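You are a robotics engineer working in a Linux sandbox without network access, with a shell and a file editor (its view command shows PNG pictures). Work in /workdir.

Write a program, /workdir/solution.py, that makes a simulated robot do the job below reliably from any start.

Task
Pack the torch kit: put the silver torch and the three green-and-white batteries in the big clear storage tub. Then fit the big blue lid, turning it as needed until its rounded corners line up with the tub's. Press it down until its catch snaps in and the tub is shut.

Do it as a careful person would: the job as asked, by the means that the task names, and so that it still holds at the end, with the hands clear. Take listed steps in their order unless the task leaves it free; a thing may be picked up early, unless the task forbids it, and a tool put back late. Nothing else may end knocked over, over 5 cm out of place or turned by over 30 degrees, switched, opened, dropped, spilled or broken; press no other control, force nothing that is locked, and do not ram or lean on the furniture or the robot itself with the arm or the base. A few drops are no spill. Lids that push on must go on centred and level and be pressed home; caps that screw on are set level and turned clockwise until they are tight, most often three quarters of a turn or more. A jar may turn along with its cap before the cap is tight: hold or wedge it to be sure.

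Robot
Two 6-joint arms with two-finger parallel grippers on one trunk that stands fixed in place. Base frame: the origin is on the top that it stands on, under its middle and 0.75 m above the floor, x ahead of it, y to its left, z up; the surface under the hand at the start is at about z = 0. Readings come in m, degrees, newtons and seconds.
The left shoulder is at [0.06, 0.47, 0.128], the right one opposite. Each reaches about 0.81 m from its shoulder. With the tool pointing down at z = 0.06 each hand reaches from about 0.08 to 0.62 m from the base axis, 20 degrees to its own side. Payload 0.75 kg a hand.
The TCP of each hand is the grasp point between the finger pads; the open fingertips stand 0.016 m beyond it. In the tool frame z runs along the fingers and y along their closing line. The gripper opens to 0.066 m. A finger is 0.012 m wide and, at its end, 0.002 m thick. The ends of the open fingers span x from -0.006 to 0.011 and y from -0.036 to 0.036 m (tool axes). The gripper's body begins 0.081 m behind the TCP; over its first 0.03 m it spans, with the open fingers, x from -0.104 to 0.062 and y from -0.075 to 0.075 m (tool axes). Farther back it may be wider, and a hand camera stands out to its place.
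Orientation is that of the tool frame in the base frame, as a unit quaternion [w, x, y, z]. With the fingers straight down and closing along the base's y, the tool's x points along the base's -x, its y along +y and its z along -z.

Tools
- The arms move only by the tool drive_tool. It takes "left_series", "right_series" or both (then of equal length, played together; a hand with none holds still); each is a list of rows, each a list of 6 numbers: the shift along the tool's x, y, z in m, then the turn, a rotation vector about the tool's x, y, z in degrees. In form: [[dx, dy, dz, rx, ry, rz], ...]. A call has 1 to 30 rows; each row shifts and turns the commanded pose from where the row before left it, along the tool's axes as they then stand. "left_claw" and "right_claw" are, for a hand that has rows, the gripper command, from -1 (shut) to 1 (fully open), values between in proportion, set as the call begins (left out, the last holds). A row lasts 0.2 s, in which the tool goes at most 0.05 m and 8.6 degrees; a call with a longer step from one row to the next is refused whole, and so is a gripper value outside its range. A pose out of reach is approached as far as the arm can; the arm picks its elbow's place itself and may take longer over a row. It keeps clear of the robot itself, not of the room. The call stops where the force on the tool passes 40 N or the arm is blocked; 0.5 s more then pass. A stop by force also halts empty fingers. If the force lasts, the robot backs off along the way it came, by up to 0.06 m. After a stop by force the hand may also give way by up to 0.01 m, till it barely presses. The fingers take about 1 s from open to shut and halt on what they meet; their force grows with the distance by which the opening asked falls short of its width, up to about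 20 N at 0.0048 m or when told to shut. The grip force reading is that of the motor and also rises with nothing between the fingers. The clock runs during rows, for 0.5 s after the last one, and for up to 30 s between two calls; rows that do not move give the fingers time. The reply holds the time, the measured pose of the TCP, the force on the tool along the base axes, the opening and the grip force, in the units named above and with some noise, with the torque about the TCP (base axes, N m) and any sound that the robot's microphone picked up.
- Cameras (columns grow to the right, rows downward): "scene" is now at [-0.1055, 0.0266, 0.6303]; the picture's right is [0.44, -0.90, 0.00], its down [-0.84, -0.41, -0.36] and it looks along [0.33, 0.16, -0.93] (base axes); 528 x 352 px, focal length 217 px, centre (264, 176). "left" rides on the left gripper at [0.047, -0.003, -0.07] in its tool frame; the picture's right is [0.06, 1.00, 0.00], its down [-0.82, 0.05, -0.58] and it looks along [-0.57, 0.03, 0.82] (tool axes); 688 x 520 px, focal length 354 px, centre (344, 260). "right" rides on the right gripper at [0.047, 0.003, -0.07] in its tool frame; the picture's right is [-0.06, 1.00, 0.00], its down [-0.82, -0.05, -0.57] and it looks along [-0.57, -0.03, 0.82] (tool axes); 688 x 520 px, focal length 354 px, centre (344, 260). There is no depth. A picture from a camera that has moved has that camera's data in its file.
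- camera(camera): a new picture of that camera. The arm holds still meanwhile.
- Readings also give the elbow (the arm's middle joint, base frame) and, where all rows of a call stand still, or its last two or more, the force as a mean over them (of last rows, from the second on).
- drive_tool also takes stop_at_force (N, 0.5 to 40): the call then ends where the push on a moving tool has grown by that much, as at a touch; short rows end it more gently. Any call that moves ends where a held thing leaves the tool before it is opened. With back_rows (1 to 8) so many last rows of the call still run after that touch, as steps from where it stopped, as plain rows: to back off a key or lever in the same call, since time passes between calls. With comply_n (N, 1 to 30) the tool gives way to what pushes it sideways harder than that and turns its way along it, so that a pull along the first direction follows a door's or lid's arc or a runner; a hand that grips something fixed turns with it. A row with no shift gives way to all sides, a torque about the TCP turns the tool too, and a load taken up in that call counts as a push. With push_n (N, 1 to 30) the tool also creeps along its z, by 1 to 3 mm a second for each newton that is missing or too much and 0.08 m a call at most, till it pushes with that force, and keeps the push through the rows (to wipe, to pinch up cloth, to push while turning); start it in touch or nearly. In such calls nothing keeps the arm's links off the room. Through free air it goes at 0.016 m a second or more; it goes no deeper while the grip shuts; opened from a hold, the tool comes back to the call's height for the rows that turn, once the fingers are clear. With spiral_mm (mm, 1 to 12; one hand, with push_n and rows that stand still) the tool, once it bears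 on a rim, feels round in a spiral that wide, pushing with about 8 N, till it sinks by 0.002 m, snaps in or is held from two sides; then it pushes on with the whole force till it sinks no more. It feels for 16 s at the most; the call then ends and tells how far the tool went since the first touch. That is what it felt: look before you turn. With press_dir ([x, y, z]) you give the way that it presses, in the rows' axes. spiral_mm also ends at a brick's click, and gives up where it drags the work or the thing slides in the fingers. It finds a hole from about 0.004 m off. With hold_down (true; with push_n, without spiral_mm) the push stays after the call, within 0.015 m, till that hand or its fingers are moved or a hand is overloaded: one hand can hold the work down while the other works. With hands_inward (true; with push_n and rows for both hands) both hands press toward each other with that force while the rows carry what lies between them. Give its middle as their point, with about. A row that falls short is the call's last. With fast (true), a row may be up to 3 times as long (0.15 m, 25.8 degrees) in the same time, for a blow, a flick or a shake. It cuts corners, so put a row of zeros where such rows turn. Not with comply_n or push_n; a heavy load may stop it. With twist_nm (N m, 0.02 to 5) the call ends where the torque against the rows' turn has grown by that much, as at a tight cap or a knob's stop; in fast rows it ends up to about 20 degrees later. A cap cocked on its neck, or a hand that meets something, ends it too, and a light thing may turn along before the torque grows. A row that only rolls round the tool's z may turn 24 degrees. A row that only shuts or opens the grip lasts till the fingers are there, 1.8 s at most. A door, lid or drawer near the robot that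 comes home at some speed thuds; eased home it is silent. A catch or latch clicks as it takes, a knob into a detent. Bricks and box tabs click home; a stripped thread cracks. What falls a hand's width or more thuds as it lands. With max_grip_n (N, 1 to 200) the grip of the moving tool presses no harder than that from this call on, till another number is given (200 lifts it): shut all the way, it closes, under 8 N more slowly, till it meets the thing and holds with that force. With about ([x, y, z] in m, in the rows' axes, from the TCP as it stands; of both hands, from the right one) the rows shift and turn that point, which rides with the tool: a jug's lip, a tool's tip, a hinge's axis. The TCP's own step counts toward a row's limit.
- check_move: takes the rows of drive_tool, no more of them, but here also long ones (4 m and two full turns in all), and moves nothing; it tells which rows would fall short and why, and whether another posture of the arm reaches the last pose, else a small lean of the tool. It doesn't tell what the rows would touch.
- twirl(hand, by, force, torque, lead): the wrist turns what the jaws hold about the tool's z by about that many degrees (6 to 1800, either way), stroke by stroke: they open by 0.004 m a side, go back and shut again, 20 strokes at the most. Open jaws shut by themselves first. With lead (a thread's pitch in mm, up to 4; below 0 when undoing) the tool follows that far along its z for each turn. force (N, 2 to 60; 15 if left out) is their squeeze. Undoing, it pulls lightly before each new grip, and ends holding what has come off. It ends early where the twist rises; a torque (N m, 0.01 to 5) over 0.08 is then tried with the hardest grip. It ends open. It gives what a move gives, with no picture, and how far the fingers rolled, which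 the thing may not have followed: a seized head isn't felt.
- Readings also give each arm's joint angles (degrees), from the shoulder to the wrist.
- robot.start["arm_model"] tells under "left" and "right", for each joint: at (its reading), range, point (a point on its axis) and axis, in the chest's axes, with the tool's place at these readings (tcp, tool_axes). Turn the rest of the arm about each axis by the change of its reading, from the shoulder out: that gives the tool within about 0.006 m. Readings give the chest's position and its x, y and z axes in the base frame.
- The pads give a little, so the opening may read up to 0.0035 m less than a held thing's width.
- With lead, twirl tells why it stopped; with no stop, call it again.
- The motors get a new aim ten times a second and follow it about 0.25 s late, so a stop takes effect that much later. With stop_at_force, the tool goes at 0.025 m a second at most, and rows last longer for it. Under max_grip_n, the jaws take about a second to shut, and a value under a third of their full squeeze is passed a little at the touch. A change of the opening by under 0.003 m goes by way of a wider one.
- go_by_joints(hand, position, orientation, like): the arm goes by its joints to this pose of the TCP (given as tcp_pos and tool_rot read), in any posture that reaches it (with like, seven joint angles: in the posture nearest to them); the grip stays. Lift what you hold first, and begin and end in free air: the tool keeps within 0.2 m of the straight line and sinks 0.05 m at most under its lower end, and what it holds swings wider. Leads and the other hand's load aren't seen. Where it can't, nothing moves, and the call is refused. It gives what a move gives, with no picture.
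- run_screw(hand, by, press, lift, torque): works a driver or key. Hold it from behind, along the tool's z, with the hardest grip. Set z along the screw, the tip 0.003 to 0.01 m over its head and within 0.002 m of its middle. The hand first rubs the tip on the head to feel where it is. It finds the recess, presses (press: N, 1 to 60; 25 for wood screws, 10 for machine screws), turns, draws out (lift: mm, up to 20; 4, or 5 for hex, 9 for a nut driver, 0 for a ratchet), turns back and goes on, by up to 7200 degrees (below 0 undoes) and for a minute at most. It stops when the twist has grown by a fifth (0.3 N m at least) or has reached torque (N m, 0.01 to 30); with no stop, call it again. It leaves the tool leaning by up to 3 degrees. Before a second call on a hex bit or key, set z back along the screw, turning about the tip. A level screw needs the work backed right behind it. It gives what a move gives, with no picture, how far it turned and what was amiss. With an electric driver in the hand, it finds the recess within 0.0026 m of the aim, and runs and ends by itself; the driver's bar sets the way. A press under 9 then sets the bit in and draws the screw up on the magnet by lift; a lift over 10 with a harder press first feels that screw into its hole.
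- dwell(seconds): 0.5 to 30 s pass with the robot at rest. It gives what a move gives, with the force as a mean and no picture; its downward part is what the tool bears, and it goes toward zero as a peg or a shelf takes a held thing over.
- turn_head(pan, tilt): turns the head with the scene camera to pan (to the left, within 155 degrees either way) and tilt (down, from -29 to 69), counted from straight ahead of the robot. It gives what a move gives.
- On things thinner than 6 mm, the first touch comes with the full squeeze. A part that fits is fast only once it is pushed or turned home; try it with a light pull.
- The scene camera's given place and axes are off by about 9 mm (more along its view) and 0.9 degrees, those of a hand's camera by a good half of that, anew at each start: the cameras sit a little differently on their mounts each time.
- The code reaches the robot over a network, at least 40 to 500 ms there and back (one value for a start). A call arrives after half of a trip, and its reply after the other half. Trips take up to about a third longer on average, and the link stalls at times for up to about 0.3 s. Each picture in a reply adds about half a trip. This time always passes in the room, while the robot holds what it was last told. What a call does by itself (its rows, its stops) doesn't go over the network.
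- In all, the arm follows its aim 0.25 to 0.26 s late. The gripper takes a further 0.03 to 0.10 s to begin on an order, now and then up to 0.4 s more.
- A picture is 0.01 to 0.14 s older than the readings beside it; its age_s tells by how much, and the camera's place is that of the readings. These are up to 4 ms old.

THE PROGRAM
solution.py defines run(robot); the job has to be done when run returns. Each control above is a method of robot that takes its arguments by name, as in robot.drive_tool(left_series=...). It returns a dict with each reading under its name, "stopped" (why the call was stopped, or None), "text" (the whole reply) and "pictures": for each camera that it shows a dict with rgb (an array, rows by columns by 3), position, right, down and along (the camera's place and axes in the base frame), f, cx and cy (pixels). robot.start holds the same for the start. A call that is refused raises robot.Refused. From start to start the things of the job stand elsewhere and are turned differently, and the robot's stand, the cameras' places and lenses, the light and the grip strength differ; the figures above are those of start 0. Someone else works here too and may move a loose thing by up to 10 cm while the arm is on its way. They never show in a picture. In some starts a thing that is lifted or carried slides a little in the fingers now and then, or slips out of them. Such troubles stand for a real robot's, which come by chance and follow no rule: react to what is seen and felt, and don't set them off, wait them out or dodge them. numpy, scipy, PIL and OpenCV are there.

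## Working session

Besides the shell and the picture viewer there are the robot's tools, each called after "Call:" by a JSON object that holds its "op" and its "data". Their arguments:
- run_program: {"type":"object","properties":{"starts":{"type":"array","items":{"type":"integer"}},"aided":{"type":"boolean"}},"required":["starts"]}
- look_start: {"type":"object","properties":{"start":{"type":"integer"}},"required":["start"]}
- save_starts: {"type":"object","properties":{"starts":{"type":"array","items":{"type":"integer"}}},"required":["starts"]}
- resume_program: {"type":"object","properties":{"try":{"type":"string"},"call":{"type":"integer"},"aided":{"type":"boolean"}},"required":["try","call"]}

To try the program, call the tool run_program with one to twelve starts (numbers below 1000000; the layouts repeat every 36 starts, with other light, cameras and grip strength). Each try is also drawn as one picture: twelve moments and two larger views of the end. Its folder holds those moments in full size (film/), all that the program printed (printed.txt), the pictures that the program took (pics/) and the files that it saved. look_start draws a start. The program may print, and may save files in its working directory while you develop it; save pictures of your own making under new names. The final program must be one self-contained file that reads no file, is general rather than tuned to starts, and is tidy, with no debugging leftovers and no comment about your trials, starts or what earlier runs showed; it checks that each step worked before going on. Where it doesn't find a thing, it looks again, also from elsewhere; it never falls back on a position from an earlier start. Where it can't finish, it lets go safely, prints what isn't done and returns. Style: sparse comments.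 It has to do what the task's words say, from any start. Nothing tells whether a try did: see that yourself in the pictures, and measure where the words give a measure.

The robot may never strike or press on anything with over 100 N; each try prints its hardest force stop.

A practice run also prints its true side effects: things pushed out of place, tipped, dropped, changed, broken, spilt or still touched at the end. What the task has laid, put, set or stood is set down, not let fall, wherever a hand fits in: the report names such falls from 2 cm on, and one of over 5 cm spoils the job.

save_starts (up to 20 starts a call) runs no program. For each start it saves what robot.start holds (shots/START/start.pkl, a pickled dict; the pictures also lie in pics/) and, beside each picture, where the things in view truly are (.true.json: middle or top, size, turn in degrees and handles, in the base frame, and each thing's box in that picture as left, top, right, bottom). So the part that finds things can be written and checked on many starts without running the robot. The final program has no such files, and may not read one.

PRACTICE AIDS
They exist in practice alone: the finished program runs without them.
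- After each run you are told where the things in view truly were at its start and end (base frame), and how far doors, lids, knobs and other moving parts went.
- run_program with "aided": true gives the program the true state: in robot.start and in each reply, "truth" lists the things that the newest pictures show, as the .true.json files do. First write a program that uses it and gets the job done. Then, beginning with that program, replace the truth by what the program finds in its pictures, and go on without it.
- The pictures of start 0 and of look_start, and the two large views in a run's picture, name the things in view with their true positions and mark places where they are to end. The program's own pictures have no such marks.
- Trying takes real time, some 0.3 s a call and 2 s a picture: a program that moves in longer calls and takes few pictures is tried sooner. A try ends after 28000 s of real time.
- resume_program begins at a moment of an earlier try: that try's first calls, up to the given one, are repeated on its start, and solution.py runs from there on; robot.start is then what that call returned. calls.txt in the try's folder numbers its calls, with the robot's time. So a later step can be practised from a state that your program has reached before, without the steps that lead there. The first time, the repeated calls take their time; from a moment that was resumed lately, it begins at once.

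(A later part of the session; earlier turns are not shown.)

Call:
{"op": "run_program", "data": {"starts": [28,29,31,5,35,10,33,34], "aided": true}}

```text
start 28: the program ran to its end; ended at 757 s after 291 calls; force stops 0; side effects: none; picture: runs/041_start28/film.png
truly, at the start (base frame, m): torch middle [0.151, 0.146, 0.022], turned 171.0 degrees; clear storage tub middle [0.29, -0.045, 0.054], turned -90.0 degrees; battery middle [0.274, 0.37, 0.007], turned -141.0 degrees; battery middle [0.381, 0.244, 0.007], turned 40.0 degrees; battery middle [0.312, 0.425, 0.007], turned 21.0 degrees; eraser middle [0.34, 0.335, 0.006], turned -90.0 degrees; pink battery box lid middle [0.37, -0.609, 0.028], turned to -0.0 degrees (shut 0.0, open 110.0); battery middle [0.345, -0.588, 0.011], turned -90.0 degrees; blue tub lid middle [0.29, -0.335, 0.007], turned -90.0 degrees; battery middle [0.396, -0.598, 0.011], turned -89.0 degrees; pink battery box middle [0.37, -0.609, 0.011], turned -90.0 degrees; battery middle [0.369, -0.635, 0.011], turned -93.0 degrees; surface spray bottle trigger middle [0.294, 0.57, 0.18], turned to -0.0 degrees (shut 0.0, open 20.0); surface spray bottle middle [0.325, 0.57, 0.112], turned 0.0 degrees
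truly, at the end (base frame, m): torch middle [0.278, -0.039, 0.026], turned -28.0 degrees; clear storage tub middle [0.288, -0.043, 0.054], turned -89.0 degrees; battery middle [0.319, 0.009, 0.011], turned -92.0 degrees; battery middle [0.356, 0.007, 0.011], turned -84.0 degrees; surface spray bottle trigger middle [0.294, 0.57, 0.18], turned to -0.0 degrees (shut 0.0, open 20.0); surface spray bottle middle [0.325, 0.57, 0.112], turned 0.0 degrees; battery middle [0.345, -0.588, 0.011], turned -90.0 degrees; pink battery box lid middle [0.37, -0.609, 0.028], turned to -0.0 degrees (shut 0.0, open 110.0); eraser middle [0.34, 0.335, 0.006], turned -90.0 degrees; pink battery box middle [0.37, -0.609, 0.011], turned -90.0 degrees; gift box lid middle [0.26, 0.77, 0.087], turned -84.0 degrees; battery middle [0.396, -0.598, 0.011], turned -89.0 degrees; battery middle [0.369, -0.635, 0.011], turned -93.0 degrees; gift box middle [0.26, 0.77, 0.039], turned -84.0 degrees
truly, parts that move: pink battery box lid turns from 0 (shut) to 110 (open) degrees: -0 at the start, -0 to -0 on the way, -0 at the end; surface spray bottle trigger turns from 0 (shut) to 20 (open) degrees: -0 at the start, -0 to -0 on the way, -0 at the end
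The tub is shut.

start 29: the program ran to its end; ended at 770 s after 293 calls; force stops 0; side effects: none; picture: runs/041_start29/film.png
truly, at the start (base frame, m): torch middle [0.314, 0.108, 0.022], turned 1.0 degrees; clear storage tub middle [0.302, -0.059, 0.054], turned 91.0 degrees; battery middle [0.216, 0.236, 0.007], turned 118.0 degrees; battery middle [0.343, 0.215, 0.007], turned 156.0 degrees; battery middle [0.132, 0.21, 0.007], turned 130.0 degrees; blue tub lid middle [0.29, -0.328, 0.007], turned -90.0 degrees; eraser middle [0.34, 0.342, 0.006], turned -90.0 degrees
truly, at the end (base frame, m): torch middle [0.278, -0.053, 0.024], turned -40.0 degrees; clear storage tub middle [0.296, -0.044, 0.054], turned 92.0 degrees; surface spray bottle trigger middle [0.294, 0.57, 0.18], turned to -0.0 degrees (shut 0.0, open 20.0); surface spray bottle middle [0.325, 0.57, 0.112], turned 0.0 degrees; battery middle [0.344, -0.588, 0.011], turned -90.0 degrees; eraser middle [0.34, 0.342, 0.006], turned -90.0 degrees; pink battery box lid middle [0.37, -0.61, 0.028], turned to -0.0 degrees (shut 0.0, open 110.0); gift box lid middle [0.26, 0.77, 0.087], turned -84.0 degrees; pink battery box middle [0.37, -0.61, 0.011], turned -90.0 degrees; battery middle [0.396, -0.598, 0.011], turned -89.0 degrees; battery middle [0.369, -0.635, 0.011], turned -93.0 degrees; gift box middle [0.26, 0.77, 0.039], turned -84.0 degrees
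truly, parts that move: surface spray bottle trigger turns from 0 (shut) to 20 (open) degrees: -0 at the start, -0 to -0 on the way, -0 at the end; pink battery box lid turns from 0 (shut) to 110 (open) degrees: -0 at the start, -0 to -0 on the way, -0 at the end
Setback: the torch is not under the hand
Setback: no battery where one was expected
The tub is shut.

start 31: the program ran to its end; ended at 754 s after 314 calls; force stops 0; side effects: none; picture: runs/041_start31/film.png
truly, at the start (base frame, m): torch middle [0.28, 0.135, 0.022], turned -90.0 degrees; clear storage tub middle [0.29, -0.065, 0.054], turned -90.0 degrees; battery middle [0.373, 0.257, 0.007], turned 19.0 degrees; battery middle [0.347, 0.155, 0.007], turned -156.0 degrees; battery middle [0.375, 0.32, 0.007], turned 82.0 degrees; eraser middle [0.34, 0.315, 0.006], turned -90.0 degrees; blue tub lid middle [0.29, -0.355, 0.007], turned -90.0 degrees; surface spray bottle trigger middle [0.294, 0.52, 0.18], turned to -0.0 degrees (shut 0.0, open 20.0); surface spray bottle middle [0.325, 0.52, 0.112], turned 0.0 degrees
truly, at the end (base frame, m): torch middle [0.293, -0.059, 0.026], turned -117.0 degrees; clear storage tub middle [0.287, -0.06, 0.054], turned -90.0 degrees; battery middle [0.331, -0.095, 0.011], turned 56.0 degrees; battery middle [0.353, -0.12, 0.011], turned -120.0 degrees; battery middle [0.219, -0.034, 0.011], turned -116.0 degrees; surface spray bottle trigger middle [0.294, 0.52, 0.18], turned to -0.0 degrees (shut 0.0, open 20.0); surface spray bottle middle [0.325, 0.52, 0.112], turned 0.0 degrees; gift box lid middle [0.26, 0.72, 0.087], turned -84.0 degrees; eraser middle [0.34, 0.315, 0.006], turned -90.0 degrees; battery middle [0.344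, -0.638, 0.011], turned -90.0 degrees; pink battery box lid middle [0.37, -0.66, 0.028], turned to -0.0 degrees (shut 0.0, open 110.0); gift box middle [0.26, 0.72, 0.039], turned -84.0 degrees; pink battery box middle [0.37, -0.66, 0.011], turned -90.0 degrees; battery middle [0.396, -0.648, 0.011], turned -89.0 degrees; battery middle [0.369, -0.685, 0.011], turned -93.0 degrees
truly, parts that move: surface spray bottle trigger turns from 0 (shut) to 20 (open) degrees: -0 at the start, -0 to -0 on the way, -0 at the end; pink battery box lid turns from 0 (shut) to 110 (open) degrees: -0 at the start, -0 to -0 on the way, -0 at the end
The tub is shut.

start 5: the program ran to its end; ended at 419 s after 173 calls; force stops 0; side effects: spare is still touched; picture: runs/041_start5/film.png
truly, at the start (base frame, m): torch middle [0.25, 0.284, 0.022], turned 63.0 degrees; clear storage tub middle [0.24, 0.062, 0.054], turned -90.0 degrees; battery middle [0.096, 0.374, 0.007], turned 59.0 degrees; battery middle [0.145, 0.337, 0.007], turned -82.0 degrees; battery middle [0.16, 0.449, 0.007], turned 52.0 degrees; surface spray bottle trigger middle [0.244, 0.57, 0.18], turned to -0.0 degrees (shut 0.0, open 20.0); surface spray bottle middle [0.275, 0.57, 0.112], turned 0.0 degrees; gift box lid middle [0.21, 0.77, 0.087], turned -84.0 degrees; pink battery box lid middle [0.32, -0.609, 0.028], turned to -0.0 degrees (shut 0.0, open 110.0); battery middle [0.295, -0.588, 0.011], turned -90.0 degrees; battery middle [0.319, -0.635, 0.011], turned -93.0 degrees; gift box middle [0.21, 0.77, 0.039], turned -84.0 degrees; pink battery box middle [0.32, -0.609, 0.011], turned -90.0 degrees; battery middle [0.346, -0.598, 0.011], turned -89.0 degrees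; eraser middle [0.29, 0.442, 0.006], turned -90.0 degrees
truly, at the end (base frame, m): torch middle [0.232, 0.057, 0.026], turned 60.0 degrees; clear storage tub middle [0.238, 0.061, 0.054], turned -90.0 degrees; battery middle [0.086, 0.362, 0.051], turned 153.0 degrees; battery middle [0.145, 0.337, 0.007], turned -82.0 degrees; eraser middle [0.29, 0.442, 0.006], turned -90.0 degrees; surface spray bottle trigger middle [0.244, 0.57, 0.18], turned to -0.0 degrees (shut 0.0, open 20.0); surface spray bottle middle [0.275, 0.57, 0.112], turned 0.0 degrees; battery middle [0.295, -0.588, 0.011], turned -90.0 degrees; pink battery box lid middle [0.32, -0.609, 0.028], turned to -0.0 degrees (shut 0.0, open 110.0); pink battery box middle [0.32, -0.609, 0.011], turned -90.0 degrees; battery middle [0.346, -0.598, 0.011], turned -89.0 degrees; battery middle [0.319, -0.635, 0.011], turned -93.0 degrees; blue tub lid middle [0.24, -0.228, 0.007], turned -90.0 degrees; gift box middle [0.21, 0.77, 0.039], turned -84.0 degrees
truly, parts that move: surface spray bottle trigger turns from 0 (shut) to 20 (open) degrees: -0 at the start, -0 to -0 on the way, -0 at the end; pink battery box lid turns from 0 (shut) to 110 (open) degrees: -0 at the start, -0 to -0 on the way, -0 at the end
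Setback: something is in the way
Setback: the left arm fell short
Setback: the left arm fell short
Setback: the left arm fell short
Setback: the left arm fell short
Setback: the left arm fell short
Setback: the left arm fell short
Setback: the left arm fell short
Setback: the left arm fell short
Setback: the left arm fell short
Setback: the left arm fell short
too many setbacks

start 35: the program ran to its end; ended at 1216 s after 552 calls; force stops 1, the hardest at 40 N; side effects: none; picture: runs/041_start35/film.png
truly, at the start (base frame, m): torch middle [0.279, 0.219, 0.022], turned 23.0 degrees; clear storage tub middle [0.203, 0.02, 0.054], turned -90.0 degrees; battery middle [0.125, 0.225, 0.007], turned 78.0 degrees; battery middle [0.154, 0.421, 0.007], turned 37.0 degrees; battery middle [0.081, 0.384, 0.007], turned -94.0 degrees; surface spray bottle trigger middle [0.244, 0.57, 0.18], turned to -0.0 degrees (shut 0.0, open 20.0); surface spray bottle middle [0.275, 0.57, 0.112], turned 0.0 degrees; gift box lid middle [0.21, 0.77, 0.087], turned -84.0 degrees; blue tub lid middle [0.203, -0.27, 0.007], turned -90.0 degrees; gift box middle [0.21, 0.77, 0.039], turned -84.0 degrees; eraser middle [0.253, 0.4, 0.006], turned -90.0 degrees
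truly, at the end (base frame, m): torch middle [0.197, 0.016, 0.026], turned 131.0 degrees; clear storage tub middle [0.204, 0.026, 0.054], turned -91.0 degrees; battery middle [0.174, -0.042, 0.011], turned -150.0 degrees; battery middle [0.247, 0.064, 0.011], turned -133.0 degrees; battery middle [0.075, 0.398, 0.007], turned -80.0 degrees; eraser middle [0.253, 0.4, 0.006], turned -90.0 degrees; surface spray bottle middle [0.275, 0.57, 0.112], turned 0.0 degrees; battery middle [0.295, -0.588, 0.011], turned -90.0 degrees; pink battery box lid middle [0.32, -0.609, 0.028], turned to -0.0 degrees (shut 0.0, open 110.0); pink battery box middle [0.32, -0.609, 0.011], turned -90.0 degrees; battery middle [0.346, -0.598, 0.011], turned -89.0 degrees; blue tub lid middle [0.203, -0.27, 0.007], turned -90.0 degrees; battery middle [0.319, -0.635, 0.011], turned -93.0 degrees
truly, parts that move: surface spray bottle trigger turns from 0 (shut) to 20 (open) degrees: -0 at the start, -0 to -0 on the way, -0 at the end; pink battery box lid turns from 0 (shut) to 110 (open) degrees: -0 at the start, -0 to -0 on the way, -0 at the end
Setback: the fingers did not get to the battery
Setback: the left arm fell short
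Setback: stopped in row 4 (left hand): the force on the tool passed its limit at 40 N (the readings are from after the stop); the commanded pose is now the measured one
Setback: no way to move the battery
Setback: no way to move the battery
Setback: no way to move the battery
Setback: no way to move the battery
Setback: no way to move the battery
Setback: no way to move the battery
Setback: no way to move the battery
Setback: no way to move the battery
too many setbacks

start 10: the program ran to its end; ended at 582 s after 258 calls; force stops 0; side effects: none; picture: runs/041_start10/film.png
truly, at the start (base frame, m): torch middle [0.246, 0.054, 0.022], turned 171.0 degrees; clear storage tub middle [0.29, -0.116, 0.054], turned -90.0 degrees; battery middle [0.293, 0.26, 0.007], turned -135.0 degrees; battery middle [0.216, 0.132, 0.007], turned -160.0 degrees; battery middle [0.38, 0.178, 0.007], turned 47.0 degrees; eraser middle [0.34, 0.264, 0.006], turned -90.0 degrees; blue tub lid middle [0.29, -0.406, 0.007], turned -90.0 degrees
truly, at the end (base frame, m): torch middle [0.152, 0.055, 0.022], turned 173.0 degrees; clear storage tub middle [0.287, -0.099, 0.054], turned -91.0 degrees; battery middle [0.323, -0.139, 0.011], turned 101.0 degrees; battery middle [0.24, -0.153, 0.011], turned 177.0 degrees; surface spray bottle trigger middle [0.294, 0.57, 0.18], turned to -0.0 degrees (shut 0.0, open 20.0); surface spray bottle middle [0.325, 0.57, 0.112], turned 0.0 degrees; battery middle [0.344, -0.588, 0.011], turned -90.0 degrees; pink battery box lid middle [0.37, -0.61, 0.028], turned to -0.0 degrees (shut 0.0, open 110.0); pink battery box middle [0.37, -0.61, 0.011], turned -90.0 degrees; battery middle [0.396, -0.598, 0.011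], turned -89.0 degrees; battery middle [0.369, -0.635, 0.011], turned -93.0 degrees; eraser middle [0.34, 0.264, 0.006], turned -90.0 degrees; gift box middle [0.26, 0.77, 0.039], turned -84.0 degrees; blue tub lid middle [0.287, -0.099, 0.107], turned -91.0 degrees
truly, parts that move: surface spray bottle trigger turns from 0 (shut) to 20 (open) degrees: -0 at the start, -0 to -0 on the way, -0 at the end; pink battery box lid turns from 0 (shut) to 110 (open) degrees: -0 at the start, -0 to -0 on the way, -0 at the end; catch slides from 0 (shut) to 2 (open) mm: -0 at the start, -0 to -0 on the way, -0 at the end
Setback: the torch is not under the hand
Setback: no torch where one was expected
The tub is shut.

start 33: the program ran to its end; ended at 1007 s after 351 calls; force stops 0; side effects: none; picture: runs/041_start33/film.png
truly, at the start (base frame, m): torch middle [0.205, 0.044, 0.022], turned 16.0 degrees; clear storage tub middle [0.29, -0.139, 0.054], turned -90.0 degrees; battery middle [0.123, 0.229, 0.007], turned -84.0 degrees; battery middle [0.343, 0.156, 0.007], turned 160.0 degrees; battery middle [0.158, 0.158, 0.007], turned 138.0 degrees; eraser middle [0.34, 0.241, 0.006], turned -90.0 degrees; blue tub lid middle [0.29, -0.429, 0.007], turned -90.0 degrees
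truly, at the end (base frame, m): torch middle [0.304, -0.151, 0.026], turned 121.0 degrees; clear storage tub middle [0.292, -0.134, 0.054], turned -91.0 degrees; battery middle [0.252, -0.191, 0.011], turned 53.0 degrees; surface spray bottle middle [0.325, 0.52, 0.112], turned 0.0 degrees; battery middle [0.344, -0.638, 0.011], turned -90.0 degrees; pink battery box lid middle [0.37, -0.66, 0.028], turned to -0.0 degrees (shut 0.0, open 110.0); gift box middle [0.26, 0.72, 0.039], turned -84.0 degrees; pink battery box middle [0.37, -0.66, 0.011], turned -90.0 degrees; battery middle [0.396, -0.648, 0.011], turned -89.0 degrees; blue tub lid middle [0.292, -0.134, 0.107], turned -91.0 degrees; battery middle [0.369, -0.685, 0.011], turned -93.0 degrees; eraser middle [0.34, 0.241, 0.006], turned -90.0 degrees
truly, parts that move: pink battery box lid turns from 0 (shut) to 110 (open) degrees: -0 at the start, -0 to -0 on the way, -0 at the end; surface spray bottle trigger turns from 0 (shut) to 20 (open) degrees: -0 at the start, -0 to -0 on the way, -0 at the end; catch slides from 0 (shut) to 2 (open) mm: -0 at the start, -0 to -0 on the way, -0 at the end
Setback: the tub has been moved
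Setback: the tub has been moved
The tub is shut.

start 34: the program ran to its end; ended at 852 s after 377 calls; force stops 0; side effects: none; picture: runs/041_start34/film.png
truly, at the start (base frame, m): torch middle [0.28, 0.037, 0.022], turned -90.0 degrees; clear storage tub middle [0.29, -0.163, 0.054], turned -90.0 degrees; battery middle [0.148, 0.127, 0.007], turned -88.0 degrees; battery middle [0.35, 0.121, 0.007], turned 97.0 degrees; battery middle [0.12, 0.245, 0.007], turned 46.0 degrees; surface spray bottle trigger middle [0.294, 0.52, 0.18], turned to -0.0 degrees (shut 0.0, open 20.0); surface spray bottle middle [0.325, 0.52, 0.112], turned 0.0 degrees; gift box lid middle [0.26, 0.72, 0.087], turned -84.0 degrees; blue tub lid middle [0.29, -0.453, 0.007], turned -90.0 degrees; gift box middle [0.26, 0.72, 0.039], turned -84.0 degrees; eraser middle [0.34, 0.217, 0.006], turned -90.0 degrees
truly, at the end (base frame, m): torch middle [0.293, -0.165, 0.025], turned 128.0 degrees; clear storage tub middle [0.291, -0.164, 0.054], turned -88.0 degrees; battery middle [0.34, -0.125, 0.011], turned 80.0 degrees; battery middle [0.267, -0.229, 0.011], turned 60.0 degrees; surface spray bottle middle [0.325, 0.52, 0.112], turned 0.0 degrees; battery middle [0.345, -0.638, 0.011], turned -90.0 degrees; blue tub lid middle [0.291, -0.163, 0.107], turned -88.0 degrees; pink battery box lid middle [0.37, -0.659, 0.028], turned to -0.0 degrees (shut 0.0, open 110.0); pink battery box middle [0.37, -0.659, 0.011], turned -90.0 degrees; battery middle [0.396, -0.648, 0.011], turned -89.0 degrees; battery middle [0.369, -0.685, 0.011], turned -93.0 degrees; eraser middle [0.34, 0.217, 0.006], turned -90.0 degrees
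truly, parts that move: surface spray bottle trigger turns from 0 (shut) to 20 (open) degrees: -0 at the start, -0 to -0 on the way, -0 at the end; pink battery box lid turns from 0 (shut) to 110 (open) degrees: -0 at the start, -0 to -0 on the way, -0 at the end
The tub is shut.
```

```bash
cd /workdir && cut -c1-260 runs/041_start10/log.txt | head -60
```

```text
[  16 #6] find tub at [ 292. -109.   -0.] err [ 1.5  6.7 -0. ] yaw -0.9 sc 120.00
[ 151 #48]  tub moved 0.9 tub at [ 287. -119.   -0.] err [-3.  -3.2 -0. ] yaw 0.1 sc 168.00
[ 155 #52] find lid at [ 287. -410.   -0.] err [-3.  -4.3 -0. ] yaw 0.1 sc 113.00
[ 157 #55] bearings tub at [ 287. -119.   -0.] err [-3.  -3.2 -0. ] yaw 0.1 sc 168.00 wall 0.426 [(21, array([320., 556.])), (20, array([330., 266.])), (4, array([317., 568.])), (19, array([337., 258.]))] resid [3.2 1.7 0.2 0.7 0.8 0.5 0.4 0.2 0.4 0.3 0.7 0.9 
[ 157 #56] kit ['torch at [252.  50.  18.] err [ 6. -4.  0.] yaw 0.2 sc 0.72', 'battery at [217. 129.   7.] err [ 0.7 -3.2  0. ] yaw 1.2 sc 0.71', 'battery at [293. 258.   7.] err [ 0.4 -1.8  0. ] yaw 0.7 sc 0.69', 'battery at [382. 176.   7.] err [ 2.3 -2.3  
[ 172 #59]  see l torch at [240.  48.  18.] err [-6. -6.  0.] yaw 3.0 sc 0.83 el 54
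[ 172 #59]  grip left elbow 103 c0.9 lean 25 roll 21 w 0.0294 0.054 place left elbow 33 c4.3 lean 24 roll 19 [ 277.2 -134.8   27.1]
[ 186 #66]  agreement 0.16
[ 186 #66] Setback: the torch is not under the hand
[ 186 #66] recover
[ 198 #72] Setback: no torch where one was expected
[ 198 #72] recover
[ 208 #76]  see l battery at [214. 130.   7.] err [-2.1 -1.8  0. ] yaw -0.2 sc 0.76 el 68
[ 208 #76]  grip left elbow 96 c0.1 lean 7 roll 0 w 0.014 0.032 place left elbow 56 c2.2 lean 35 roll 14 [ 315.7 -142.7   29.3]
[ 221 #82]  see l battery at [215. 130.   7.] err [-1.1 -2.   0. ] yaw 0.6 sc 0.76 el 65
[ 239 #92]  took w 0.0129 from-plan [1.7 0.1 1.7] battery at [210. 129.  57.] err [ 0.8 -0.7  1.7] yaw 0.4 sc 0.76
[ 264 #103]  laid pos-plan [  2.3 -11.4   3.5] lean 36 F [-7.7, 22.2, 6.2]
[ 280 #108]  see l battery at [293. 258.   7.] err [-0.5 -1.9 -0. ] yaw 1.3 sc 0.69 el 67
[ 280 #108]  grip left elbow 101 c0.3 lean 15 roll 6 w 0.014 0.032 place left elbow 59 c1.8 lean 34 roll 11 [ 270.1 -145.4   28.3]
[ 295 #112]  see l battery at [293. 259.   7.] err [-0.2 -1.3  0. ] yaw 1.3 sc 0.67 el 57
[ 315 #124]  took w 0.0128 from-plan [-2.4  2.1  2.1] battery at [285. 245.  61.] err [-0.9 -1.8  2. ] yaw 1.0 sc 0.69
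[ 332 #129]  tub moved 5.7 tub at [ 283. -115.    0.] err [-4.1 -3.5  0. ] yaw -0.0 sc 241.00
[ 347 #138]  laid pos-plan [ 1.1 -6.2  3.2] lean 19 F [-2.0, 4.1, 13.6]
[ 358 #143]  see l battery at [380. 176.   7.] err [ 0.2 -2.4  0. ] yaw -0.4 sc 0.81 el 77
[ 358 #143]  grip left elbow 109 c0.9 lean 24 roll 24 w 0.014 0.032 place left elbow 36 c2.9 lean 29 roll 29 [ 235.6 -156.1   23.7]
[ 372 #149]  see l battery at [379. 176.   7.] err [-0.6 -2.5  0. ] yaw 0.4 sc 0.79 el 62
[ 394 #162]  took w 0.0131 from-plan [-1.9  4.   0.8] battery at [355. 188.  59.] err [ 0.1 -0.9  0.8] yaw 0.1 sc 0.81
[ 420 #173]  laid pos-plan [-1.8 -4.3  1.1] lean 30 F [-7.7, 22.0, 9.0]
[ 441 #179]  tub moved 11.7 tub at [ 282. -106.    0.] err [-3.4 -3.   0. ] yaw -0.5 sc 229.00
[ 441 #179]  stock hidden 0 ['battery at [ 315. -146.    7.] err [-6.  -4.4 -4. ] yaw -0.8 sc 0.76', 'battery at [ 281. -113.    7.] err [-2.8 -7.1 -4. ] yaw 0.5 sc 0.69', 'battery at [ 229. -157.    7.] err [-9.1 -0.7 -4. ] yaw 0.1 sc 0.81']
[ 444 #181]  stock hidden 0 ['battery at [ 315. -146.    7.] err [-6.  -4.4 -4. ] yaw -0.8 sc 0.76', 'battery at [ 281. -113.    7.] err [-2.8 -7.1 -4. ] yaw 0.5 sc 0.69', 'battery at [ 229. -157.    7.] err [-9.1 -0.7 -4. ] yaw 0.1 sc 0.81', 'torch at [ 322. 
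[ 449 #183]  stock hidden 1 ['battery at [ 315. -146.    7.] err [-6.  -4.4 -4. ] yaw -0.8 sc 0.76', 'battery at [ 281. -113.    7.] err [-2.8 -7.1 -4. ] yaw 0.5 sc 0.69', 'battery at [ 229. -157.    7.] err [-9.1 -0.7 -4. ] yaw 0.1 sc 0.81', 'torch at [ 322. 
[ 454 #185]  stock hidden 1 ['battery at [ 315. -146.    7.] err [-6.  -4.4 -4. ] yaw -0.8 sc 0.76', 'battery at [ 281. -113.    7.] err [-2.8 -7.1 -4. ] yaw 0.5 sc 0.69', 'battery at [ 229. -157.    7.] err [-9.1 -0.7 -4. ] yaw 0.1 sc 0.81', 'torch at [ 322. 
[ 458 #187]  stock hidden 0 ['battery at [ 315. -146.    7.] err [-6.  -4.4 -4. ] yaw -0.8 sc 0.76', 'battery at [ 281. -113.    7.] err [-2.8 -7.1 -4. ] yaw 0.5 sc 0.69', 'battery at [ 229. -157.    7.] err [-9.1 -0.7 -4. ] yaw 0.1 sc 0.81', 'torch at [ 236. 
[ 469 #189]  room: wall-tub 144 tub at [ 282. -106.    0.] err [-3.4 -3.   0. ] yaw -0.5 sc 229.00
[ 469 #189]  pinch right elbow 141 c0.4 lean 30 roll 12 [  -6.4 -122.6   20.6] aside [ 3. 36.  0.] seat right elbow 113 c0.2 lean 30 roll 11 [  -9.9 -122.3  120.6]
[ 479 #193]  reference [ 1.3 -0.2 -0.6] [ 0.3 -0.3  0.1] 322.0
[ 507 #210]  took w 0.0161 from-plan [ 4.  36.5  1.3] lid at [ 291. -371.   50.] err [-3.2 -4.2  0.1] yaw 0.2 sc 113.00
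[ 510 #213]  held lid at [ 288. -371.  163.] err [-3.5 -3.6  0.1] yaw 0.0 sc 126.00 tilt 0 true [1] w 0.0161
[ 522 #218]  misfit 0.165 [3.7 4.4] seen [ -3.9  -2.8 166. ] tw [-0.7 -1.5  0.5] sc 65/322 TRUE [ -3.   0. 166.] yaw 0 tilt 1
[ 527 #224]  misfit 0.13 [4.  1.4] seen [ -1.4   2.9 130.7] tw [ 0.3  0.2 -0.6] sc 79/322 TRUE [ -1.   3. 131.] yaw -1 tilt 0
[ 530 #228]  misfit 0.13 [0.8 2. ] seen [ -0.7  -1.5 128.6] tw [-0.2  0.2  0.2] sc 74/322 TRUE [  0.  -1. 129.] yaw 0 tilt 1
[ 535 #233]  misfit 0.113 [0.6 0.5] seen [ -0.8  -0.1 113.1] tw [-0.2  0.   0. ] sc 77/322 TRUE [  0.   0. 113.] yaw 0 tilt 0
[ 543 #240]  laid pos-plan [ 1.1  2.2 -0.4] lean 29 F [-4.8, -9.6, 1.8]
[ 547 #244]  misfit 0.1 [2.2 1.5] seen [  1.7   1.4 100.3] tw [ 0.5 -0.4  0. ] sc 89/229 TRUE [  0.   0. 100.] yaw 0 tilt 0
[ 562 #249] ['heard: snap']
[ 566 #252]  press 22 [ 283.3 -104.2  123.2] [-5.9, -9.9, -4.1]
[ 572 #256]  misfit 0.1 [5.6 1. ] seen [  4.    3.8 100.4] tw [0.  0.2 0.1] sc 102/229 TRUE [  0.   0. 100.] yaw 0 tilt 0
[ 572 #256] recover
[ 581 #258] The tub is shut.
[ 581 #258] end rss 375 MB cpu 135 s
```

```bash
cd /workdir && cut -c1-260 runs/041_start5/log.txt | head -50; echo; cut -c1-260 runs/041_start35/log.txt | head -90
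```

```text
[   8 #4] find tub at [238.  66.   0.] err [-2.2  4.1  0. ] yaw -1.2 sc 196.00
[ 160 #47]  tub moved 0.7 tub at [237.  62.   0.] err [-3.5  0.3  0. ] yaw -0.5 sc 201.00
[ 165 #51] find lid at [ 238. -229.   -0.] err [-2.  -0.7 -0. ] yaw -0.0 sc 116.00
[ 168 #54] bearings tub at [237.  62.   0.] err [-3.5  0.3  0. ] yaw -0.5 sc 201.00 wall 0.374 [(20, array([292., 450.])), (4, array([269., 567.])), (17, array([287., 441.]))] resid [0.  0.2 0.7 0.9 0.7 0.5 0.9 0.2 2.4 0.9 1.2 0.9 1.6 0.3 1.1] [(array([ 0.2, -
[ 168 #55] kit ['torch at [256. 294.  18.] err [ 6. 10.  0.] yaw -2.1 sc 0.73', 'battery at [141. 338.   7.] err [-3.9  1.2  0. ] yaw -0.3 sc 0.71', 'battery at [ 94. 377.   7.] err [-2.2  2.5  0. ] yaw -4.8 sc 0.63', 'battery at [158. 452.   7.] err [-1.9  2.
[ 179 #58]  see l torch at [252. 282.  18.] err [ 2. -2.  0.] yaw -2.2 sc 0.79 el 58
[ 179 #58]  grip left elbow 119 c0.2 lean 14 roll 0 w 0.0294 0.054 place left elbow 62 c1.0 lean 14 roll 3 [225.9  43.9  21.9]
[ 190 #65]  agreement 0.68
[ 210 #76]  took w 0.0264 from-plan [-1.6  0.2  1.9] torch at [254. 294.  70.] err [-1.3 -1.1  1.9] yaw -1.4 sc 0.79
[ 215 #78]  swung -0.0 z 285 [(array([16.8,  1.3, -8.4]), 1)]
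[ 219 #81]  swung 0.0 z 292 [(array([16.4,  2.3, -8.2]), 1)]
[ 242 #90]  laid pos-plan [-0.  -3.3  1.8] lean 15 F [-0.9, 1.4, 4.0]
[ 258 #95]  see l battery at [ 95. 376.   7.] err [-0.9  2.   0. ] yaw 0.8 sc 0.77 el 56
[ 265 #97]  drag? ('left elbow 117 c2.7 lean 42 roll 0', 0.032)
[ 265 #102]  grip left elbow 128 c4.2 lean 22 roll 8 w 0.014 0.036 place left elbow 65 c1.1 lean 13 roll 5 [272.7  34.2  29.5]
[ 278 #108]  see l battery at [ 95. 376.   7.] err [-0.9  2.3  0. ] yaw 0.4 sc 0.76 el 80
[ 300 #120]  took w 0.0124 from-plan [-0.7  2.7 -0.7] battery at [ 95. 366.  58.] err [ 0.9  2.7 16.8] yaw -11.2 sc 0.77
[ 330 #131] Setback: something is in the way
[ 330 #131] recover
[ 354 #137] drive trouble the left arm fell short aim [-68.9  -0.5 140.   -2.4  63.4  12. ] read [-69.2  -7.7 135.4  -2.1  74.6  10.6] rows 11 pos [ 91.6 354.6  64.2]
[ 354 #137] Setback: the left arm fell short
[ 354 #137] recover
[ 361 #141] drive trouble the left arm fell short aim [-69.4  -0.5 140.   -2.4  63.4  12. ] read [-69.1 -11.4 132.3  -1.6  81.6  10.1] rows 14 pos [ 93.1 355.6  90.3]
[ 361 #141] Setback: the left arm fell short
[ 361 #141] recover
[ 368 #145] drive trouble the left arm fell short aim [-69.4  -0.5 140.   -2.4  63.4  12. ] read [-69.  -11.4 132.4  -1.9  81.7  10.7] rows 14 pos [ 92.  356.1  90.2]
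[ 368 #145] Setback: the left arm fell short
[ 368 #145] recover
[ 375 #149] drive trouble the left arm fell short aim [-69.4  -0.5 140.   -2.4  63.4  12. ] read [-69.  -11.1 132.4  -2.   81.5  10.5] rows 14 pos [ 91.7 355.8  89. ]
[ 375 #149] Setback: the left arm fell short
[ 375 #149] recover
[ 382 #153] drive trouble the left arm fell short aim [-69.4  -0.5 140.   -2.4  63.4  12. ] read [-68.9 -12.8 131.4  -1.5  83.8  10.6] rows 16 pos [ 93.4 357.1  99.1]
[ 382 #153] Setback: the left arm fell short
[ 382 #153] recover
[ 389 #157] drive trouble the left arm fell short aim [-69.4  -0.5 140.   -2.4  63.4  12. ] read [-69.1 -10.1 133.5  -1.9  79.1  10.8] rows 14 pos [ 92.2 355.7  80.4]
[ 389 #157] Setback: the left arm fell short
[ 389 #157] recover
[ 397 #161] drive trouble the left arm fell short aim [-69.4  -0.5 140.   -2.4  63.4  12. ] read [-68.9 -10.9 132.6  -1.9  81.1  11. ] rows 13 pos [ 92.3 356.   87.7]
[ 397 #161] Setback: the left arm fell short
[ 397 #161] recover
[ 404 #165] drive trouble the left arm fell short aim [-69.4  -0.5 140.   -2.4  63.4  12. ] read [-69.  -11.3 132.2  -1.9  81.9  10.3] rows 14 pos [ 92.2 355.9  90.7]
[ 404 #165] Setback: the left arm fell short
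[ 404 #165] recover
[ 411 #169] drive trouble the left arm fell short aim [-68.9  -0.5 140.   -2.4  63.4  12. ] read [-69.5 -11.9 131.4  -1.7  83.4  10.3] rows 15 pos [ 91.8 355.6  96.5]
[ 411 #169] Setback: the left arm fell short
[ 411 #169] recover
[ 418 #173] drive trouble the left arm fell short aim [-68.9  -0.5 140.   -2.4  63.4  12. ] read [-69.6 -10.7 133.1  -2.1  80.2  10.4] rows 13 pos [ 90.4 355.3  84.6]
[ 418 #173] Setback: the left arm fell short
[ 418 #173] too many setbacks
[ 418 #173] end rss 397 MB cpu 76 s

[  10 #4] find tub at [202.  19.   0.] err [-1.3 -0.6  0. ] yaw -0.1 sc 205.00
[ 147 #47]  tub moved 0.7 tub at [207.  19.  -0.] err [ 4.  -1.4 -0. ] yaw -0.6 sc 205.00
[ 151 #51] find lid at [ 206. -275.   -0.] err [ 3.4 -4.6 -0. ] yaw -0.2 sc 110.00
[ 153 #54] bearings tub at [207.  19.  -0.] err [ 4.  -1.4 -0. ] yaw -0.6 sc 205.00 wall 0.384 [(17, array([261., 403.])), (34, array([285., 576.])), (18, array([257., 400.])), (4, array([275., 567.]))] resid [0.2 0.8 0.2 0.3 0.4 1.1 1.7 2.4 0.8 1.1 1.  0.2 0.
[ 153 #55] kit ['battery at [127. 225.   7.] err [ 1.7 -0.2  0. ] yaw -1.0 sc 0.71', 'torch at [288. 218.  18.] err [ 9. -1.  0.] yaw 0.2 sc 0.66', 'battery at [ 84. 384.   7.] err [3.  0.3 0. ] yaw -1.6 sc 0.53', 'battery at [159. 424.   7.] err [4.9 2.7 0. ]
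[ 164 #58]  see l torch at [284. 218.  18.] err [ 5. -1.  0.] yaw -2.0 sc 0.72 el 67
[ 164 #58]  grip left elbow 105 c0.4 lean 15 roll 7 w 0.0294 0.054 place left elbow 60 c0.8 lean 15 roll 7 [185.5  10.1  23.3]
[ 187 #66]  agreement 0.69
[ 207 #78]  took w 0.0274 from-plan [-6.7  2.5  0.4] torch at [285. 232.  68.] err [ 0.5 -0.8 -0.1] yaw -0.2 sc 0.72
[ 211 #80]  swung 0.0 z 284 [(array([12.6, -0.9, -6.9]), 1)]
[ 215 #83]  swung 0.0 z 294 [(array([13.3, -3.6, -4.5]), 2)]
[ 227 #87]  tub moved 28.2 tub at [180.  19.  -0.] err [-23.3  -1.4  -0. ] yaw -1.2 sc 68.00
[ 232 #89]  swung 0.0 z 277 [(array([13.4, -3.1, -4.6]), 2)]
[ 244 #93]  tub moved 28.3 tub at [208.  19.  -0.] err [ 4.7 -0.7 -0. ] yaw -1.0 sc 282.00
[ 244 #94]  swung 0.0 z 293 [(array([23.4, -4.6, -5.4]), 13)]
[ 249 #97]  swung 0.0 z 292 [(array([21.5, -5.4, -4.6]), 13)]
[ 270 #106]  laid pos-plan [ 1.2 -3.3  3. ] lean 17 F [-5.6, 14.1, 1.1]
[ 287 #111]  see l battery at [ 84. 384.   7.] err [ 3.  -0.4 -0. ] yaw -0.9 sc 0.75 el 60
[ 292 #119]  drag? ('left elbow 121 c5.3 lean 38 roll 16', 0.032)
[ 292 #119]  shove None
[ 306 #122]  see l battery at [ 83. 384.   7.] err [2.4 0.1 0. ] yaw 0.1 sc 0.74 el 67
[ 311 #127]  drag? ('left elbow 118 c5.0 lean 43 roll 12', 0.032)
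[ 318 #133]  see l battery at [ 84. 383.   7.] err [ 3.3 -0.8  0. ] yaw -1.4 sc 0.78 el 58
[ 332 #141] Setback: the fingers did not get to the battery
[ 332 #141] recover
[ 341 #145] drive trouble the left arm fell short aim [-99.   19.2 115.3   7.2  96.1  17.4] read [-97.   17.7 126.    7.8  82.3  -5.5] rows 8 pos [ 71.7 337.2  36.3]
[ 341 #145] Setback: the left arm fell short
[ 341 #145] recover
[ 348 #150]  see l battery at [ 84. 383.   7.] err [ 3.  -1.5  0. ] yaw -1.3 sc 0.77 el 61
[ 354 #152]  drag? ('left elbow 118 c4.4 lean 42 roll 6', 0.032)
[ 354 #152]  shove None
[ 362 #155]  see l battery at [ 85. 383.   7.] err [ 3.8 -1.   0. ] yaw -1.7 sc 0.76 el 56
[ 367 #163]  drag? ('left elbow 120 c5.1 lean 38 roll 16', 0.032)
[ 377 #169]  see l battery at [ 84. 384.   7.] err [ 2.7 -0.   0. ] yaw 0.7 sc 0.70 el 63
[ 406 #184]  dragged
[ 411 #187]  see l battery at [158. 421.   7.] err [ 3.8 -0.1  0. ] yaw -1.2 sc 0.68 el 62
[ 416 #189]  drag? ('left elbow 122 c6.2 lean 29 roll 8', 0.036)
[ 435 #191]  shove ('left elbow 138 c0.4 lean 21 roll 0', 'left elbow 123 c2.0 lean 24 roll 12', array([204., 447.,  19.]), array([ -0., -65.,   0.]))
[ 443 #194]  see l battery at [128. 225.   7.] err [2.9 0.2 0. ] yaw -1.9 sc 0.74 el 86
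[ 451 #197]  see l battery at [159. 422.   7.] err [5.2 0.6 0. ] yaw -0.4 sc 0.59 el 53
[ 471 #199]  shove ('left elbow 137 c0.4 lean 21 roll 0', 'left elbow 123 c2.1 lean 24 roll 12', array([205., 448.,  19.]), array([  1., -65.,   0.]))
[ 478 #205]  see l battery at [128. 226.   7.] err [3.3 0.6 0. ] yaw -1.1 sc 0.75 el 46
[ 499 #216]  took w 0.0132 from-plan [ 2.3 -0.1  1.6] battery at [135. 246.  59.] err [3.9 0.1 0.9] yaw -1.2 sc 0.74
[ 517 #224]  laid pos-plan [ 0.8  0.5 -0.2] lean 23 F [5.5, -1.6, 5.2]
[ 558 #241]  see l battery at [ 77. 397.   7.] err [ 3.9 -0.2  0. ] yaw 0.4 sc 0.36 el 69
[ 562 #243]  see l battery at [ 76. 396.   7.] err [ 3.1 -1.4  0. ] yaw 0.2 sc 0.49 el 71
[ 566 #245]  drag? ('left elbow 110 c13.1 lean 59 roll 24', 0.032)
[ 566 #245]  shove None
[ 575 #248]  see l battery at [131. 224.   7.] err [ 2.5 -0.4  0. ] yaw -2.5 sc 0.76 el 79
[ 575 #248]  grip left elbow 125 c0.1 lean 7 roll 0 w 0.014 0.032 place left elbow 125 c0.1 lean 7 roll 0 [192.9 251.1  16.6]
[ 583 #254]  see l battery at [131. 224.   7.] err [ 3.3 -0.2  0. ] yaw -1.6 sc 0.75 el 64
[ 605 #266]  took w 0.0130 from-plan [0.8 3.2 1. ] battery at [136. 234.  59.] err [4.5 2.9 1.5] yaw -0.4 sc 0.76
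[ 622 #275]  laid pos-plan [ 1.8 -2.2  1.9] lean 7 F [-3.1, 4.2, 0.2]
[ 632 #280]  see l battery at [150. 386.   7.] err [3.3 0.9 0. ] yaw -0.5 sc 0.77 el 77
[ 639 #282]  drag? ('left elbow 120 c1.8 lean 27 roll 0', 0.032)
[ 639 #285]  grip left elbow 120 c1.8 lean 27 roll 0 w 0.014 0.032 place left elbow 61 c1.2 lean 8 roll 2 [241.1  55.9  34.9]
[ 648 #288]  see l battery at [151. 386.   7.] err [3.7 1.1 0. ] yaw -0.3 sc 0.76 el 76
[ 669 #300]  took w 0.0132 from-plan [-2.2  0.4 -1.6] battery at [168. 372.  56.] err [0.6 3.5 1.9] yaw -0.4 sc 0.77
[ 695 #311]  laid pos-plan [ 0.  -3.3  0.4] lean 8 F [-2.1, 0.5, 9.8]
[ 711 #316]  see l battery at [ 77. 396.   7.] err [ 3.7 -1.2  0. ] yaw -0.7 sc 0.49 el 54
[ 715 #318]  drag? ('left elbow 110 c13.0 lean 59 roll 24', 0.032)
[ 715 #318]  shove None
[ 724 #321]  see l battery at [ 77. 396.   7.] err [ 3.5 -1.   0. ] yaw -0.8 sc 0.52 el 59
[ 728 #323]  drag? ('left elbow 110 c13.1 lean 59 roll 24', 0.032)
[ 738 #328]  see l battery at [ 75. 396.   7.] err [ 2.1 -0.9 -0. ] yaw -0.2 sc 0.54 el 13
[ 770 #347]  dragged
[ 781 #351]  see l battery at [ 78. 396.   7.] err [ 4.3 -2.   0. ] yaw -1.9 sc 0.51 el 45
[ 785 #353]  drag? ('left elbow 110 c13.2 lean 59 roll 24', 0.032)
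[ 785 #353]  shove None
[ 792 #356]  see l battery at [ 78. 396.   7.] err [ 3.6 -1.8  0. ] yaw -2.1 sc 0.49 el 55
[ 797 #358]  drag? ('left elbow 110 c13.2 lean 59 roll 24', 0.032)
[ 805 #362]  see l battery at [ 76. 396.   7.] err [ 2.3 -1.9 -0. ] yaw -1.6 sc 0.52 el 13
[ 838 #381]  dragged
[ 849 #385]  see l battery at [ 78. 396.   7.] err [ 3.6 -1.7  0. ] yaw -0.3 sc 0.50 el 48
[ 853 #387]  drag? ('left elbow 110 c13.5 lean 59 roll 24', 0.032)
[ 853 #387]  shove None
[ 860 #390]  see l battery at [ 77. 397.   7.] err [ 3.  -1.1  0. ] yaw -1.4 sc 0.50 el 57
[ 865 #392]  drag? ('left elbow 110 c13.5 lean 59 roll 24', 0.032)
[ 874 #397]  see l battery at [ 77. 397.   7.] err [ 2.9 -1.4 -0. ] yaw -1.9 sc 0.53 el 13
[ 904 #414]  dragged
[ 911 #417]  see l battery at [ 78. 396.   7.] err [ 4.  -2.4  0. ] yaw -2.4 sc 0.46 el 47
[ 915 #419]  drag? ('left elbow 110 c13.0 lean 59 roll 24', 0.032)
[ 915 #419]  shove None
[ 927 #422]  see l battery at [ 77. 396.   7.] err [ 2.9 -2.1  0. ] yaw -0.6 sc 0.51 el 53
[ 931 #424]  drag? ('left elbow 110 c13.2 lean 59 roll 24', 0.032)
[ 939 #428]  see l battery at [ 76. 396.   7.] err [ 2.4 -2.1 -0. ] yaw -1.4 sc 0.52 el 14
[ 949 #432] STOP stopped in row 4 (left hand): the force on the tool passed its limit at 40 N (the readings are from after the stop); the commanded pose is now the measured one
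[ 949 #432] drive trouble stopped in row 4 (left hand): the force on the tool passed its limit at 40 N (the readings are from after the stop); the commanded pose is now the measured one aim [-92.3  30.8 125.    5.6  84.6 153. ] read [-92.   30.2 122.7   5.3  8
[ 949 #432] Setback: stopped in row 4 (left hand): the force on the tool passed its limit at 40 N (the readings are from after the stop); the commanded pose is now the measured one
[ 949 #432] recover
```

```bash
cd /workdir && cat /tmp/v.py; sed -n 60,76p runs/041_start10/calls.txt | cut -c1-150; grep -n "torch at" runs/041_start10/log.txt | sed 's/.*torch at/torch at/' | cut -c1-120; python /tmp/v.py 041_start10 66 72 181 187
```

```text
import sys
exec(open('dev/rep.py').read())
R=Run(sys.argv[1]); 0
show([R.P[int(n)]['data']['rgb'] for n in sys.argv[2:]],cols=min(3,len(sys.argv)-2),sc=0.6)
for n in sys.argv[2:]: print(n,[(t['name'],t['centre'],t['yaw'],t['tilt']) for t in R.P[int(n)]['truth'] or [] if t['name'] in('torch','clear storage tub','blue tub lid')])
60 177.3 s drive_tool
61 182.7 s drive_tool
62 184.3 s turn_head
63 184.4 s camera
64 186.0 s drive_tool
65 186.1 s camera
66 186.6 s camera
67 188.3 s dwell
68 189.9 s drive_tool
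69 191.7 s drive_tool
70 196.6 s drive_tool
71 198.9 s drive_tool
72 199.0 s camera
73 201.6 s dwell
74 206.3 s drive_tool
75 208.2 s drive_tool
76 208.2 s camera
torch at [252.  50.  18.] err [ 6. -4.  0.] yaw 0.2 sc 0.72', 'battery at [217. 129.   7.] err [ 0.7 -3.2  0. ] yaw 1.2 
torch at [240.  48.  18.] err [-6. -6.  0.] yaw 3.0 sc 0.83 el 54
torch at [ 322. -154.   18.] err [ 169.6 -209.     0. ] yaw -31.7 sc 0.30']
torch at [ 322. -154.   18.] err [ 169.6 -209.     0. ] yaw -31.7 sc 0.30']
torch at [ 322. -154.   18.] err [ 169.6 -209.     0. ] yaw -31.7 sc 0.30']
torch at [ 236. -178.   18.] err [  83.6 -233.     0. ] yaw 55.1 sc 0.42']
66 [('torch', [0.152, 0.055, 0.022], 173.0, 0), ('clear storage tub', [0.29, -0.116, 0.054], -90.0, 0), ('blue tub lid', [0.29, -0.406, 0.007], -90.0, 0)]
72 [('torch', [0.152, 0.055, 0.022], 173.0, 0), ('clear storage tub', [0.29, -0.116, 0.054], -90.0, 0), ('blue tub lid', [0.29, -0.406, 0.007], -90.0, 0)]
181 [('torch', [0.152, 0.055, 0.022], 173.0, 0), ('clear storage tub', [0.285, -0.103, 0.054], -91.0, 0), ('blue tub lid', [0.29, -0.406, 0.007], -90.0, 0)]
187 [('torch', [0.152, 0.055, 0.022], 173.0, 0), ('clear storage tub', [0.285, -0.103, 0.054], -91.0, 0), ('blue tub lid', [0.29, -0.406, 0.007], -90.0, 0)]
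```

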